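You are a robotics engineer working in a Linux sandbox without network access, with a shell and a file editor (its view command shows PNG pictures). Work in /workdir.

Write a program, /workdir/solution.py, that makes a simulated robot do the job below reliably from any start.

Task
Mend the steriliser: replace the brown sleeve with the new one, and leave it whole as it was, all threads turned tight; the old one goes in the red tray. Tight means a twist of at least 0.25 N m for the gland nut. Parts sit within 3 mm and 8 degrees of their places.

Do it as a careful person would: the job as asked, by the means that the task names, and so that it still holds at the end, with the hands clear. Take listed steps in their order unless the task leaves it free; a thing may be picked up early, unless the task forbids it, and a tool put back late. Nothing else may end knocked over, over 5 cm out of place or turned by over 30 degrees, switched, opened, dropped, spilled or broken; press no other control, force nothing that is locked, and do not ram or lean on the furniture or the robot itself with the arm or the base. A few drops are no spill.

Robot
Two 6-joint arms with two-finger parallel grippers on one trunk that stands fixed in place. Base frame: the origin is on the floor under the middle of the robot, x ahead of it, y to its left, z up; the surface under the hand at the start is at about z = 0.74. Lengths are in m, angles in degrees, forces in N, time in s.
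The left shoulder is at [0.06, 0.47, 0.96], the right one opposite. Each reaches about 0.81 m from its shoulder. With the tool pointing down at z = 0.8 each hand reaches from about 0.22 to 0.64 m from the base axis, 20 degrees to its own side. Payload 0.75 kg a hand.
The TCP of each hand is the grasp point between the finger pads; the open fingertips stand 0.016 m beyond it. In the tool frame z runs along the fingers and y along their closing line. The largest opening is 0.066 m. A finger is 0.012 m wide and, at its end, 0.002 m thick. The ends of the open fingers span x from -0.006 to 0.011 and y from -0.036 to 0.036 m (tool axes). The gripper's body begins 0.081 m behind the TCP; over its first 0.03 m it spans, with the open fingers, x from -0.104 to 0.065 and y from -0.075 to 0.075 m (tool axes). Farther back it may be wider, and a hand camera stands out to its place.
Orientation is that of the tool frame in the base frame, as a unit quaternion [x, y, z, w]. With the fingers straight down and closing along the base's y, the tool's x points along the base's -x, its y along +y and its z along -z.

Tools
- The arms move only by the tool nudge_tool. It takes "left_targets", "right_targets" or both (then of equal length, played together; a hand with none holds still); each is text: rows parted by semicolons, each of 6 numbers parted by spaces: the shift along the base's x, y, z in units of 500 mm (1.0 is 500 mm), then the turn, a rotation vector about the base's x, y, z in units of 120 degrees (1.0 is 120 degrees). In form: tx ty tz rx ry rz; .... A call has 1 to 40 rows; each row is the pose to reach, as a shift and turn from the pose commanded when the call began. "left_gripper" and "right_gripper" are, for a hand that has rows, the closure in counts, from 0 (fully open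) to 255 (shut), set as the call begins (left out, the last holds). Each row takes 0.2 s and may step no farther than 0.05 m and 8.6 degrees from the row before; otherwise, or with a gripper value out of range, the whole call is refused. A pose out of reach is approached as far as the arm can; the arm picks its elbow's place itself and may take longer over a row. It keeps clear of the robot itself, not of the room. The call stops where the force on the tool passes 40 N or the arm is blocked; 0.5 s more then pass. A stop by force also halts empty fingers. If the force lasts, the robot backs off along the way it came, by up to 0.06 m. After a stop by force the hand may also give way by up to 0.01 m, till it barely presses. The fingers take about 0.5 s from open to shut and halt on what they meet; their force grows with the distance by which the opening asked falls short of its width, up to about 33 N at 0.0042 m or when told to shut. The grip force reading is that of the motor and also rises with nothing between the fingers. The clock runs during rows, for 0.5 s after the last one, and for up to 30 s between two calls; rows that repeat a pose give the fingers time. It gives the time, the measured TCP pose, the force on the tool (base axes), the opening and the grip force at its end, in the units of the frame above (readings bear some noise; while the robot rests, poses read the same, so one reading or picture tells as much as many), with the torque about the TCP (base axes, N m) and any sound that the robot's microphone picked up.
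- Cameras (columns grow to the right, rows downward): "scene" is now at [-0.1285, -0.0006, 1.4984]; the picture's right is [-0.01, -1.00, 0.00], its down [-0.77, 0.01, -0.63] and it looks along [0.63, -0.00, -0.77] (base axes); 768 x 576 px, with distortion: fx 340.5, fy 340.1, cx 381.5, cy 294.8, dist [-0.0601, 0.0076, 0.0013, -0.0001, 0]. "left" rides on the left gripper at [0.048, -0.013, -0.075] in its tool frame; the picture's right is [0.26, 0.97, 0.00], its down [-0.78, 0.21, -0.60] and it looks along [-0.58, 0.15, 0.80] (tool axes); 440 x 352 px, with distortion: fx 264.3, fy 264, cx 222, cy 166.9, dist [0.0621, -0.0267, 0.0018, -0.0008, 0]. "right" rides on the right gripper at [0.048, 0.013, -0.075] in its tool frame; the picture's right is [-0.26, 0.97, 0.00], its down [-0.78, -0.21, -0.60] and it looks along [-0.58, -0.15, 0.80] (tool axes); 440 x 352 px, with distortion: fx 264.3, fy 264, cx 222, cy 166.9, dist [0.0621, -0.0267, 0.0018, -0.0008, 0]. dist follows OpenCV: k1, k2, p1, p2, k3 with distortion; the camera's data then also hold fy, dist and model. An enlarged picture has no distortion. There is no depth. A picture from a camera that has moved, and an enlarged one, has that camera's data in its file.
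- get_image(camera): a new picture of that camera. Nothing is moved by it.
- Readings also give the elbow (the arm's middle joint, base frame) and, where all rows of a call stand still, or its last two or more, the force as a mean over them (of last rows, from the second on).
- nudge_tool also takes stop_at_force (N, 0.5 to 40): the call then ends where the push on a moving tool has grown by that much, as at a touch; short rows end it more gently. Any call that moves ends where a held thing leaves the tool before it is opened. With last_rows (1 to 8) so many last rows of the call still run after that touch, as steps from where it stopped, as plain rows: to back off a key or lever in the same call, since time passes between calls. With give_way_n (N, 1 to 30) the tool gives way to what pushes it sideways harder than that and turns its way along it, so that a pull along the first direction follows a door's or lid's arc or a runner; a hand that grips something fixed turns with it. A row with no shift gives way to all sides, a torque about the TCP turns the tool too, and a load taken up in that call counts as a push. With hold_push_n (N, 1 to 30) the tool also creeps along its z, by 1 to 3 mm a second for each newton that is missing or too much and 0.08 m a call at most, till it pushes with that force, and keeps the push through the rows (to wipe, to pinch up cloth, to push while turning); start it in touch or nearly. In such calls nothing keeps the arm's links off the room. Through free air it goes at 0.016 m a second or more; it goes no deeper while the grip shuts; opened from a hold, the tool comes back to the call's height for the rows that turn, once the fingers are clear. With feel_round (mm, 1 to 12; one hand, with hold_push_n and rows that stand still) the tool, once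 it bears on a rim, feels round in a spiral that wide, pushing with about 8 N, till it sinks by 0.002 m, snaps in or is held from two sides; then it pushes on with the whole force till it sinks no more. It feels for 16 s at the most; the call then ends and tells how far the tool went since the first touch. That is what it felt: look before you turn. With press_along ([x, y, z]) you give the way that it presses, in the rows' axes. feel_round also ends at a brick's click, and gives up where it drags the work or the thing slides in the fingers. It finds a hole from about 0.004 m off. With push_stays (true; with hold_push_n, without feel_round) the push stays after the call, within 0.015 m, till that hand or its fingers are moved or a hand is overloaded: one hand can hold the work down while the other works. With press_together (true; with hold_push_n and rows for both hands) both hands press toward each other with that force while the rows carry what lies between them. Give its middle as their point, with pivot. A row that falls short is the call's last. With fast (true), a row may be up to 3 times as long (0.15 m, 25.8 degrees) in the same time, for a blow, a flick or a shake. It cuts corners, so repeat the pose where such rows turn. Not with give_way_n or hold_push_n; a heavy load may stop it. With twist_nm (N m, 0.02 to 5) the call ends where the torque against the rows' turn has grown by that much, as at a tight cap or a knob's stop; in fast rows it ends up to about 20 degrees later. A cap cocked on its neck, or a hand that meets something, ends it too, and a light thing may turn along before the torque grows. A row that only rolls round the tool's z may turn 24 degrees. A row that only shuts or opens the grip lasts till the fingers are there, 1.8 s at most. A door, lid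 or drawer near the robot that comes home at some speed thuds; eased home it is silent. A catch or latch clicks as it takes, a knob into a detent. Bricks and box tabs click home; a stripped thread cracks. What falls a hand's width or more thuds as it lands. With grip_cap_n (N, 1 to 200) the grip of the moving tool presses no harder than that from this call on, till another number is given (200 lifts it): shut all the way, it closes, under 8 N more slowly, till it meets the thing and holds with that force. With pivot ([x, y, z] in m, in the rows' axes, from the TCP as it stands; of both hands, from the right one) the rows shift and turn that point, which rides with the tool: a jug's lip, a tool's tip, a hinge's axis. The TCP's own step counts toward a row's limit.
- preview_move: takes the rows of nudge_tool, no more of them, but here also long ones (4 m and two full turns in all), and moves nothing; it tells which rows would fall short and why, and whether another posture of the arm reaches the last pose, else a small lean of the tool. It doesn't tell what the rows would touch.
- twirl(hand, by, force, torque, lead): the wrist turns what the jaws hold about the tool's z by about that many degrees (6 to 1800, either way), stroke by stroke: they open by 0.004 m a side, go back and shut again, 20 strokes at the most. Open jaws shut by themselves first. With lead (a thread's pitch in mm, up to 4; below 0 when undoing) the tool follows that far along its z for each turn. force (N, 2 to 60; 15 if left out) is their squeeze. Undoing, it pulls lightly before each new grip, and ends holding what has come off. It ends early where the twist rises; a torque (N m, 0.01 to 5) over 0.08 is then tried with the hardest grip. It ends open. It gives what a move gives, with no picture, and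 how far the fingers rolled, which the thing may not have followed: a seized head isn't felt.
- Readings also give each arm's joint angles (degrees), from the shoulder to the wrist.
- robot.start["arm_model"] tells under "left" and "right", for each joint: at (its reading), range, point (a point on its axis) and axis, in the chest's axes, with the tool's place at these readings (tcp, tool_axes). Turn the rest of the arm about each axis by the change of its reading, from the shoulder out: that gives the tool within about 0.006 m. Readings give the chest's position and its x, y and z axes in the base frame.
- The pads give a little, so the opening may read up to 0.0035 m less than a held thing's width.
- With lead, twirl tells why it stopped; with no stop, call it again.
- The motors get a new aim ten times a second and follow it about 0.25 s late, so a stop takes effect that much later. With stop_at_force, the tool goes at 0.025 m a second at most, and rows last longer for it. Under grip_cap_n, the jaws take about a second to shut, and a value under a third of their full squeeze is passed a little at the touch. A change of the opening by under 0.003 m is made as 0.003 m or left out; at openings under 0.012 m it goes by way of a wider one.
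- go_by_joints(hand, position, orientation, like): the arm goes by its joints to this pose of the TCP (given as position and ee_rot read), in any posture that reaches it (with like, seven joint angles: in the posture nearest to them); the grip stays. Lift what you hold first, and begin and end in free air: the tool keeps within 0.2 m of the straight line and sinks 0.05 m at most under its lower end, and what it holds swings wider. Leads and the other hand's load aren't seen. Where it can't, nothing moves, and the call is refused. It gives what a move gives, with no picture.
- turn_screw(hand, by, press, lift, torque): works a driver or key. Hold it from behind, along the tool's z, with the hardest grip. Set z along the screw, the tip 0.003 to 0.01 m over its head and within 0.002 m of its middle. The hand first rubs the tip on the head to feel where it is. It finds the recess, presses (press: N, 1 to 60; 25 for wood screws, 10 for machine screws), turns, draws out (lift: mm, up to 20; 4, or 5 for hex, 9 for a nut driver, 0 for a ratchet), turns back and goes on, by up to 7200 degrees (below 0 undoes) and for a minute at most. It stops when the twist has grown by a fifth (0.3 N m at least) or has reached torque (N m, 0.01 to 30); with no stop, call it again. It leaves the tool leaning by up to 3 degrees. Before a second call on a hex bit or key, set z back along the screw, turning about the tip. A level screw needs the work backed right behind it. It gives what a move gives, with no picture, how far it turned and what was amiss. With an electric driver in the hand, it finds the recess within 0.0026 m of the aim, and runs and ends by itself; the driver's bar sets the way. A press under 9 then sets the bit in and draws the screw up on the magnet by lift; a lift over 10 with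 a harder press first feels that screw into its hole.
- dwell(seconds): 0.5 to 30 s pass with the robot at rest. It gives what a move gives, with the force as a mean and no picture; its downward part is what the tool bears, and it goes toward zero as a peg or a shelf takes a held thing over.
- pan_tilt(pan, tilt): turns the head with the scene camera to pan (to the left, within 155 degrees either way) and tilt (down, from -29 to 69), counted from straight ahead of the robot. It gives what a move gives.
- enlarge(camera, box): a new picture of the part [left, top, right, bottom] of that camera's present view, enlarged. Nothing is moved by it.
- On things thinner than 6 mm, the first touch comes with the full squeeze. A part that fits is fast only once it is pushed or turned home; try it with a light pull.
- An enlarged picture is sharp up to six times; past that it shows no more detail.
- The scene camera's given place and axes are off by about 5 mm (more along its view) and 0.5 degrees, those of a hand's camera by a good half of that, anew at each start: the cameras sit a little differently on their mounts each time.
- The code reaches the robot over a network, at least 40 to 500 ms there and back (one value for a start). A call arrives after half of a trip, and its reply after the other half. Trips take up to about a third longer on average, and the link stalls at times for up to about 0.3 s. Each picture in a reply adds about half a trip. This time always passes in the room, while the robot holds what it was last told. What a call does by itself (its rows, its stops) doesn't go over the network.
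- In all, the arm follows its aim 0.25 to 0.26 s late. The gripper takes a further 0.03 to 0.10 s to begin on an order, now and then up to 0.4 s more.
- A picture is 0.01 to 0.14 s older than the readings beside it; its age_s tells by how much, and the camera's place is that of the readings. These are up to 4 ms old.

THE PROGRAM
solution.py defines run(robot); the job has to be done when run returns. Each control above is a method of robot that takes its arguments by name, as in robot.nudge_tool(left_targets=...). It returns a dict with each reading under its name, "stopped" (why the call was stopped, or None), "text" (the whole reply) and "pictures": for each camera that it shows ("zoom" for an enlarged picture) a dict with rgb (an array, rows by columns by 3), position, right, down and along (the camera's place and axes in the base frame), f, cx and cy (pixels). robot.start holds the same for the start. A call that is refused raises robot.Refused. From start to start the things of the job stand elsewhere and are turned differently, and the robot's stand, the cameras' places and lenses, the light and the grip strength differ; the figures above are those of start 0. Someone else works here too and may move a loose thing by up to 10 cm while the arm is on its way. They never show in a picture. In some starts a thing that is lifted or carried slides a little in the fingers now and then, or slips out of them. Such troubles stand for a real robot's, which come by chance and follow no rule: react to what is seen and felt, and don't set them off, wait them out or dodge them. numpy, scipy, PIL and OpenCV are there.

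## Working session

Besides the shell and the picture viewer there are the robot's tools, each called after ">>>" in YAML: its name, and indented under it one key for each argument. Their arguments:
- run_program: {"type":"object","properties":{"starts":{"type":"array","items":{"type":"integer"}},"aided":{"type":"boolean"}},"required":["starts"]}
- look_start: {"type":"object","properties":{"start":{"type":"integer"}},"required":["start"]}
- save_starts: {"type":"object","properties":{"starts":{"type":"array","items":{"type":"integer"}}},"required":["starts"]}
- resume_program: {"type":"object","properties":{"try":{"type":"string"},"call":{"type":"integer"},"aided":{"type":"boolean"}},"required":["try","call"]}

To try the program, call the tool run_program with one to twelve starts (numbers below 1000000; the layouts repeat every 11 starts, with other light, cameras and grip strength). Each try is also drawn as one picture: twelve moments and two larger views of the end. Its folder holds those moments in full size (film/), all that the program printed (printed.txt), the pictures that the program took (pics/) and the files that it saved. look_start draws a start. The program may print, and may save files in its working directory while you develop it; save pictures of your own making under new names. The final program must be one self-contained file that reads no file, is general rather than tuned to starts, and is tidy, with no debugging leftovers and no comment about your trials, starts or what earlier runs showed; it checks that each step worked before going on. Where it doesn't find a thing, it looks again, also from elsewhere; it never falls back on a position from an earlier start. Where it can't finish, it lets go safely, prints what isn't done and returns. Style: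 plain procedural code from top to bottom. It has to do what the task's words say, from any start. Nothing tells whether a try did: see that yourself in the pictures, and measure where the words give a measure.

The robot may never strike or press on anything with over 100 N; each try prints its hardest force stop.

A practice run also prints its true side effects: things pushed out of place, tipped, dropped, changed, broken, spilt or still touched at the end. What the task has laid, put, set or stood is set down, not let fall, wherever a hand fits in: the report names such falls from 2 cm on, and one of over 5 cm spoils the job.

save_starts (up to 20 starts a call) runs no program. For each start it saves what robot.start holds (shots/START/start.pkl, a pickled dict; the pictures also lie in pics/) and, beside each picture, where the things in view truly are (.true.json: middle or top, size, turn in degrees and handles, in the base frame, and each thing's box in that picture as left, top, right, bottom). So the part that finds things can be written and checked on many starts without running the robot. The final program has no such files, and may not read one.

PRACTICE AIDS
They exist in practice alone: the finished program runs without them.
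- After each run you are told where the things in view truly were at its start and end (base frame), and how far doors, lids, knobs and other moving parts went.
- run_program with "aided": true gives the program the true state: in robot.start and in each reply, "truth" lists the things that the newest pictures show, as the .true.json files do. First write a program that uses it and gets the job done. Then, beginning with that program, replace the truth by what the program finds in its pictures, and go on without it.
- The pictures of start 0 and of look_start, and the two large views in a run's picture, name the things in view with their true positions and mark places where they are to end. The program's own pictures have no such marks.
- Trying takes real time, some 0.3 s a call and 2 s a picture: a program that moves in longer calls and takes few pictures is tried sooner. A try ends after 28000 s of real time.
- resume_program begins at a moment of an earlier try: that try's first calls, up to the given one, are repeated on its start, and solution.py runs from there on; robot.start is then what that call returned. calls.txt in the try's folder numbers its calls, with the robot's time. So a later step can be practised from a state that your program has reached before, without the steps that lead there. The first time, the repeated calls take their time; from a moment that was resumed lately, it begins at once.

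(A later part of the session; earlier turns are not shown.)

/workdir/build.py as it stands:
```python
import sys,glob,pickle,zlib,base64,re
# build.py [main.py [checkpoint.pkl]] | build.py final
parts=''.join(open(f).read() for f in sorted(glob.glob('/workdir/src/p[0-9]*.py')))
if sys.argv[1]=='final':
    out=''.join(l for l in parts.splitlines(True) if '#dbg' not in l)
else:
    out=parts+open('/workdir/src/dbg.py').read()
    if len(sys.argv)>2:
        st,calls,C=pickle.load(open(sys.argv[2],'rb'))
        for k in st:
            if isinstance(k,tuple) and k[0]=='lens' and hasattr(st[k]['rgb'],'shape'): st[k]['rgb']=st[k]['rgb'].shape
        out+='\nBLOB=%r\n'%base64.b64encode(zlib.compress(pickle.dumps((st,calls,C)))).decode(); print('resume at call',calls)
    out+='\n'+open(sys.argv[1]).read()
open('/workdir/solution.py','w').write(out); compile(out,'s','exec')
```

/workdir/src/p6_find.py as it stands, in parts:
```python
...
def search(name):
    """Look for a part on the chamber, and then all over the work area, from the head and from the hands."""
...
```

>>> resume_program:
  try: "045_start97"
  call: 289
  aided: false

```text
start 97: the program ran to its end; ended at 704 s after 140 calls; force stops 0; side effects: none; picture: runs/046_start97/film.png
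truly, at the start (base frame, m): new sleeve middle [0.3, -0.035, 0.823], turned -90.0 degrees; gland nut middle [0.386, 0.01, 0.9], turned -90.0 degrees; lamp cover middle [0.386, 0.01, 0.921], turned -90.0 degrees; scrap top [0.356, -0.185, 0.754], turned -90.0 degrees; red tray middle [0.356, -0.185, 0.765], turned -90.0 degrees; lamp chamber middle [0.386, 0.01, 0.822], turned -90.0 degrees; beige work board middle [0.341, 0.01, 0.775], turned -90.0 degrees; blue water sample middle [0.346, -0.345, 0.754], turned -178.0 degrees; steriliser leaflet middle [0.641, 0.082, 0.873], turned -100.0 degrees; brown sample box left side middle [0.349, -0.432, 0.741], turned to 0.0 degrees (shut 90.0, open 0.0); brown sample box left front ear middle [0.259, -0.432, 0.741], turned to -0.0 degrees (shut 90.0, open 0.0); brown sample box left back ear middle [0.437, -0.432, 0.741], turned to 0.0 degrees (shut 90.0, open 0.0)
truly, at the end (base frame, m): new sleeve middle [0.388, 0.009, 0.842], turned -92.0 degrees; lamp tube middle [0.311, 0.185, 0.824], turned -49.0 degrees; gland nut middle [0.388, 0.009, 0.9], turned 109.0 degrees; lamp cover middle [0.369, 0.308, 0.756], turned 18.0 degrees; brown sleeve middle [0.358, -0.187, 0.768], turned -22.0 degrees; scrap top [0.356, -0.185, 0.754], turned -90.0 degrees; brown sample box left front ear middle [0.259, -0.432, 0.741], turned to -0.0 degrees (shut 90.0, open 0.0); brown sample box left side middle [0.349, -0.432, 0.741], turned to 0.0 degrees (shut 90.0, open 0.0); brown sample box front wall middle [0.261, -0.535, 0.741], turned to -0.0 degrees (shut 90.0, open 0.0); blue water sample middle [0.346, -0.345, 0.754], turned -178.0 degrees; brown sample box wall top middle [0.236, -0.535, 0.741], turned to -0.0 degrees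 (shut 90.0, open 0.0); brown sample box inner wall middle [0.212, -0.535, 0.741], turned to 0.0 degrees (shut 90.0, open 0.0); brown sample box middle [0.349, -0.535, 0.741], turned -90.0 degrees; brown sample box left back ear middle [0.437, -0.432, 0.741], turned to 0.0 degrees (shut 90.0, open 0.0); brown sample box back wall middle [0.438, -0.535, 0.741], turned to -0.0 degrees (shut 90.0, open 0.0); brown sample box right front ear middle [0.259, -0.638, 0.741], turned to -0.0 degrees (shut 90.0, open 0.0)
truly, parts that move: brown sample box left side turns from 90 (shut) to 0 (open) degrees: 0 at the start, 0 to 0 on the way, 0 at the end; brown sample box left front ear turns from 90 (shut) to 0 (open) degrees: -0 at the start, -0 to -0 on the way, -0 at the end; brown sample box left back ear turns from 90 (shut) to 0 (open) degrees: 0 at the start, 0 to 0 on the way, 0 at the end; brown sample box front wall turns from 90 (shut) to 0 (open) degrees: -0 at the start, -0 to -0 on the way, -0 at the end; brown sample box wall top turns from 90 (shut) to 0 (open) degrees: -0 at the start, -0 to -0 on the way, -0 at the end; brown sample box inner wall turns from 90 (shut) to 0 (open) degrees: 0 at the start, 0 to 0 on the way, 0 at the end; brown sample box back wall turns from 90 (shut) to 0 (open) degrees: -0 at the start, -0 to -0 on the way, -0 at the end; brown sample box right front ear turns from 90 (shut) to 0 (open) degrees: -0 at the start, -0 to -0 on the way, -0 at the end
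done
```

```bash
cd /workdir; grep -E "^(bears|screw|TROUBLE|slide|lower|  #)" runs/046_start97/out.txt | cut -c1-150 | head -64
```

```text
  #295 t468 nudge_ l {'left_gripper': 7, 'grip_cap_n': 200} p [-119.8  417.1  356.7] F [-2.6, 0.0, -0.4] Tz 0.0 o 0.0638 0.0
  #296 t472 nudge_ l  p [-86.1 305.2  66.1] F [2.1, -0.8, 0.7] Tz -0.08 o 0.0638 0.1
  #298 t474 nudge_ l  p [-88.9 308.5  28.5] F [0.7, -1.4, 0.0] Tz 0.0 o 0.0638 0.0
  #300 t477 nudge_ l  p [-89.5 308.3   7.7] F [-7.5, 7.6, 24.5] Tz -0.3 o 0.0627 0.0
bears [-7.59  7.51 24.5 ]
  #301 t478 nudge_ l  p [-84.5 304.6  10.6] F [-0.6, 0.2, 0.5] Tz 0.05 o 0.0638 0.0
  #302 t480 nudge_ l  p [-85.6 306.2   7.6] F [2.8, -3.7, 5.0] Tz 0.19 o 0.0642 2.1
  #303 t481 nudge_ l  p [-88.5 308.1   9.3] F [2.1, -1.1, -0.4] Tz -0.01 o 0.0638 0.1
  #304 t483 nudge_ l {'left_gripper': 255, 'grip_cap_n': 200} p [-89.6 308.5   9.1] F [2.8, -1.7, 0.0] Tz 0.0 o 0.0449 32.6
  #305 t485 nudge_ l  p [-90.6 309.   39. ] F [-1.7, 2.0, -1.2] Tz -0.01 o 0.0449 32.5
slide [-1.18  0.58  5.65  0.58 -0.85 -0.11] True
  #308 t496 nudge_ l  p [-102.1   65.8   42.8] F [1.9, -2.6, -0.5] Tz 0.02 o 0.0449 32.7
slide [-2.64 -0.42  5.97  0.52 -0.91 -0.11] True
  #311 t498 nudge_ l  p [-99.4  62.2  30.2] F [0.4, -1.0, -0.4] Tz -0.02 o 0.0449 32.9
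  #312 t500 nudge_ l  p [-98.5  61.8  23. ] F [0.9, -2.0, 1.6] Tz 0.02 o 0.0449 32.8
lower 2.4878
  #313 t501 nudge_ l  p [-98.1  62.1  22.5] F [0.0, -0.7, 0.5] Tz -0.01 o 0.0449 32.7
  #314 t502 nudge_ l  p [-98.   63.2  22.3] F [2.2, -4.2, -0.9] Tz 0.04 o 0.0449 32.8
  #315 t504 nudge_ l {'left_gripper': 7, 'grip_cap_n': 200} p [-98.3  63.2  22.3] F [1.1, -0.7, -2.4] Tz -0.02 o 0.0638 0.1
  #316 t506 nudge_ l  p [-96.9  63.7  82.4] F [-0.7, 2.1, -1.2] Tz -0.04 o 0.0638 0.0
  #317 t513 nudge_ l  p [-118.   416.7  357.6] F [1.6, -0.2, 2.6] Tz -0.02 o 0.0638 0.0
  #323 t518 nudge_ r {'right_gripper': 7, 'grip_cap_n': 200} p [-105.3 -464.4  360.8] F [-0.1, 0.8, -0.9] Tz -0.02 o 0.064 0.0
  #324 t526 nudge_ r  p [-84.2  47.4 155.3] F [-5.0, -8.9, -2.1] Tz -0.04 o 0.064 0.0
  #325 t529 nudge_ r  p [-98.9  56.7  63.1] F [1.5, 2.7, 0.8] Tz 0.02 o 0.064 0.0
  #327 t531 nudge_ r  p [-99.4  57.2  26.8] F [2.8, 6.5, -0.3] Tz -0.01 o 0.064 0.0
  #329 t534 nudge_ r  p [-98.3  61.2  16.9] F [2.1, 3.2, 10.3] Tz 0.01 o 0.0649 3.1
bears [ 2.06  3.22 10.3 ]
  #330 t535 nudge_ r  p [-100.2   57.6   17.3] F [2.5, 4.1, -0.5] Tz 0.01 o 0.064 0.0
  #331 t536 nudge_ r  p [-98.9  60.1  16.9] F [3.0, 9.6, 5.1] Tz 0.03 o 0.0638 0.0
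  #332 t538 nudge_ r  p [-99.5  58.4  18.6] F [-4.1, -7.1, 0.0] Tz 0.02 o 0.064 0.1
  #333 t539 nudge_ r  p [-97.9  60.5  19.1] F [1.6, 4.9, 0.3] Tz -0.03 o 0.064 0.1
  #334 t540 nudge_ r  p [-99.6  57.2  17.2] F [-2.5, -8.4, 0.0] Tz -0.01 o 0.064 0.1
  #335 t542 nudge_ r  p [-99.1  60.7  18.2] F [-1.2, -3.8, 0.3] Tz 0.03 o 0.064 0.1
  #336 t544 nudge_ r {'right_gripper': 255, 'grip_cap_n': 200} p [-100.1   61.6   18.2] F [0.0, -0.6, 0.6] Tz -0.01 o 0.0449 32.9
  #337 t546 nudge_ r  p [-100.6   60.1   38.9] F [-1.3, -4.4, -1.5] Tz -0.02 o 0.0449 32.8
slide [ 0.    0.45  8.47 -0.47 -1.55 -0.11] True
  #342 t557 nudge_ r  p [ -4.7  -0.2 198.5] F [1.2, 0.7, 0.6] Tz 0.0 o 0.0447 32.8
  #344 t562 nudge_ l  p [-46.6 167.9 213.9] F [0.2, 0.3, 0.0] Tz 0.02 o 0.0638 0.1
slide [-0.72 -1.55  8.6  -0.46  0.02 -0.12] True
  #347 t565 nudge_ r  p [  1.3  -1.3 199.1] F [-6.5, -9.2, -2.8] Tz -0.04 o 0.0447 32.3
  #348 t566 nudge_ r  p [ -0.   -3.4 179.6] F [6.5, 9.2, 1.6] Tz -0.02 o 0.0447 32.6
  #349 t567 nudge_ r  p [  0.7  -0.9 194.3] F [1.4, 1.6, -0.9] Tz -0.05 o 0.0447 32.5
  #350 t569 nudge_ r  p [ -0.7  -3.1 193.6] F [4.0, 5.3, 0.2] Tz 0.01 o 0.0447 32.5
slide [-0.61 -1.67  8.52 -0.39 -0.13 -0.12] True
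  #353 t572 nudge_ r  p [ -0.4  -0.2 171.7] F [-5.9, -10.0, 1.9] Tz 0.0 o 0.0447 33.2
lower 9.7607
  #354 t574 nudge_ r  p [ -0.7  -1.5 161.5] F [-5.3, -8.3, 0.7] Tz -0.05 o 0.0447 32.3
lower -0.4624
  #355 t575 nudge_ r  p [ -0.6  -1.4 161.7] F [6.8, 8.7, 7.5] Tz -0.03 o 0.0447 31.9
  #356 t577 nudge_ r  p [ -0.1  -0.7 162.1] F [4.4, 7.2, 1.4] Tz -0.02 o 0.0447 32.4
  #357 t578 nudge_ r {'right_gripper': 7, 'grip_cap_n': 200} p [ -0.   -0.7 161.9] F [5.3, 6.7, 0.4] Tz -0.02 o 0.0647 0.1
  #358 t580 nudge_ r  p [ -0.2  -1.6 230.5] F [-4.2, -4.4, -3.3] Tz -0.05 o 0.0647 0.0
  #359 t584 nudge_ l  p [-117.4  418.   355.2] F [0.2, -0.5, -0.9] Tz 0.02 o 0.0638 0.0
  #360 t589 nudge_ r  p [-108.2 -465.4  356.3] F [0.3, 1.4, 1.9] Tz -0.01 o 0.0647 0.1
  #366 t594 nudge_ l {'left_gripper': 7, 'grip_cap_n': 200} p [-117.   417.9  357.1] F [-0.1, -0.4, -0.5] Tz 0.02 o 0.0638 0.0
  #367 t599 nudge_ l  p [ -3.6  -2.6 203.4] F [0.4, 0.2, -0.4] Tz 0.03 o 0.0638 0.0
  #369 t601 nudge_ l  p [ -1.   -1.9 183.6] F [-2.4, 3.2, -1.7] Tz 0.0 o 0.0638 0.0
  #371 t604 nudge_ l  p [  1.4  -2.9 170.3] F [-3.9, 5.9, -0.7] Tz 0.0 o 0.0638 0.0
  #372 t605 nudge_ l  p [  1.1  -1.7 156.8] F [0.4, -0.1, -0.2] Tz 0.03 o 0.0638 0.1
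  #373 t606 nudge_ l  p [  0.8  -1.2 151.1] F [6.5, -10.6, 0.7] Tz 0.04 o 0.0638 0.0
  #374 t608 nudge_ l  p [ -0.1  -2.5 160.8] F [0.9, -0.4, -1.6] Tz 0.01 o 0.0638 0.0
  #375 t609 nudge_ l  p [  0.8  -3.6 168.8] F [-6.4, 7.6, -2.5] Tz -0.01 o 0.0638 0.1
  #376 t610 nudge_ l  p [  1.2  -2.1 164.5] F [-7.2, 9.2, -1.3] Tz 0.01 o 0.0638 0.1
  #377 t612 nudge_ l  p [  2.2  -3.4 165.2] F [3.1, -4.5, 1.5] Tz -0.02 o 0.0638 0.1
```

```bash
cd /workdir; python3 - <<'EOF'
import re,glob,numpy as np
F=[]
for f in sorted(glob.glob('runs/03[238]_*/out.txt')+glob.glob('runs/04[05]_*/out.txt')):
    last=None
    for l in open(f):
        if l.startswith('  #'): last=l
        elif l.startswith('settle'):
            m=re.search(r'p \[(.*?)\] F \[(.*?)\]',last); z=float(m[1].split()[2]); fz=float(m[2].split(',')[2])
            if z>30:
                F.append(fz)
                if fz>5.5: print(f[5:16],last[:100].strip(),l[:45].strip())
F=np.array(F); print(len(F),np.percentile(F,[50,99,99.9]),F.max())
EOF
```

```text
2129 [-0.4     2.3     2.8872] 2.9
```

```bash
cd /workdir; python3 build.py final; cp solution.py bak/final_047.py; rm -rf bak/src_047; cp -r src bak/src_047; diff bak/final_043.py solution.py; awk 'length>120' solution.py | wc -l
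```

```text
751a752,755
> def squeezing(hand):
>     return S["reading"][hand + "_grip_force"] > 5
> 
> 
795c799
<     if name and opening(hand) < GRIPS[name]["width"] / 2:
---
>     if name and not (squeezing(hand) and opening(hand) > GRIPS[name]["width"] / 2):
846c850,851
<     """Correct what is left, till the given point of the tool is in its place."""
---
>     """Correct what is left, till the given point of the tool is in its place; stay above what the hand bears on."""
>     sag = S[hand]["sag"]
848a854,855
>         if force(hand)[2] > 8 and target[2, 3] < here[2, 3]:
>             S[hand]["sag"], target = sag, raised(target, here[2, 3] - target[2, 3] + 0.0015)
861,862c868,869
< def fingers(hand, width, squeeze=200):
<     """Open the fingers to this width; a width of 0 shuts them with that squeeze."""
---
> def fingers(hand, width):
>     """Open the fingers to this width; a width of 0 shuts them with the full squeeze."""
865c872,875
<     return act("nudge_tool", **{hand + "_targets": rows, hand + "_gripper": counts}, grip_cap_n=squeeze)
---
>     reply = act("nudge_tool", **{hand + "_targets": rows, hand + "_gripper": counts}, grip_cap_n=200)
>     if reply["stopped"]:
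>         anchor(hand)
>     return reply
1483c1493,1497
<     shifts = (0, 0.04, 0.08, 0.11) if "sleeve" in name and tilt(P) > 75 else (0,)
---
>     shifts = (0,)
>     if "sleeve" in name and tilt(P) > 75:       # a lying sleeve may be taken anywhere along it
>         shifts = (0, 0.04, 0.08, 0.11)
>     elif name == "nut" and not screwed:         # the fingertips must keep off the ground
>         shifts = (-0.002,)
1533,1534c1547,1550
<     fingers(hand, 0)
<     if not -0.005 < opening(hand) - GRIPS[name]["width"] < 0.009:
---
>     if fingers(hand, 0)["stopped"] and not squeezing(hand):
>         push(hand, -0.002)
>         fingers(hand, 0)
>     if not (squeezing(hand) and -0.005 < opening(hand) - GRIPS[name]["width"] < 0.009):
1804c1820
<         if S["reading"][hand + "_grip_force"] > 5 or opening(hand) < 0.043:
---
>         if squeezing(hand) or opening(hand) < 0.043:
0
```

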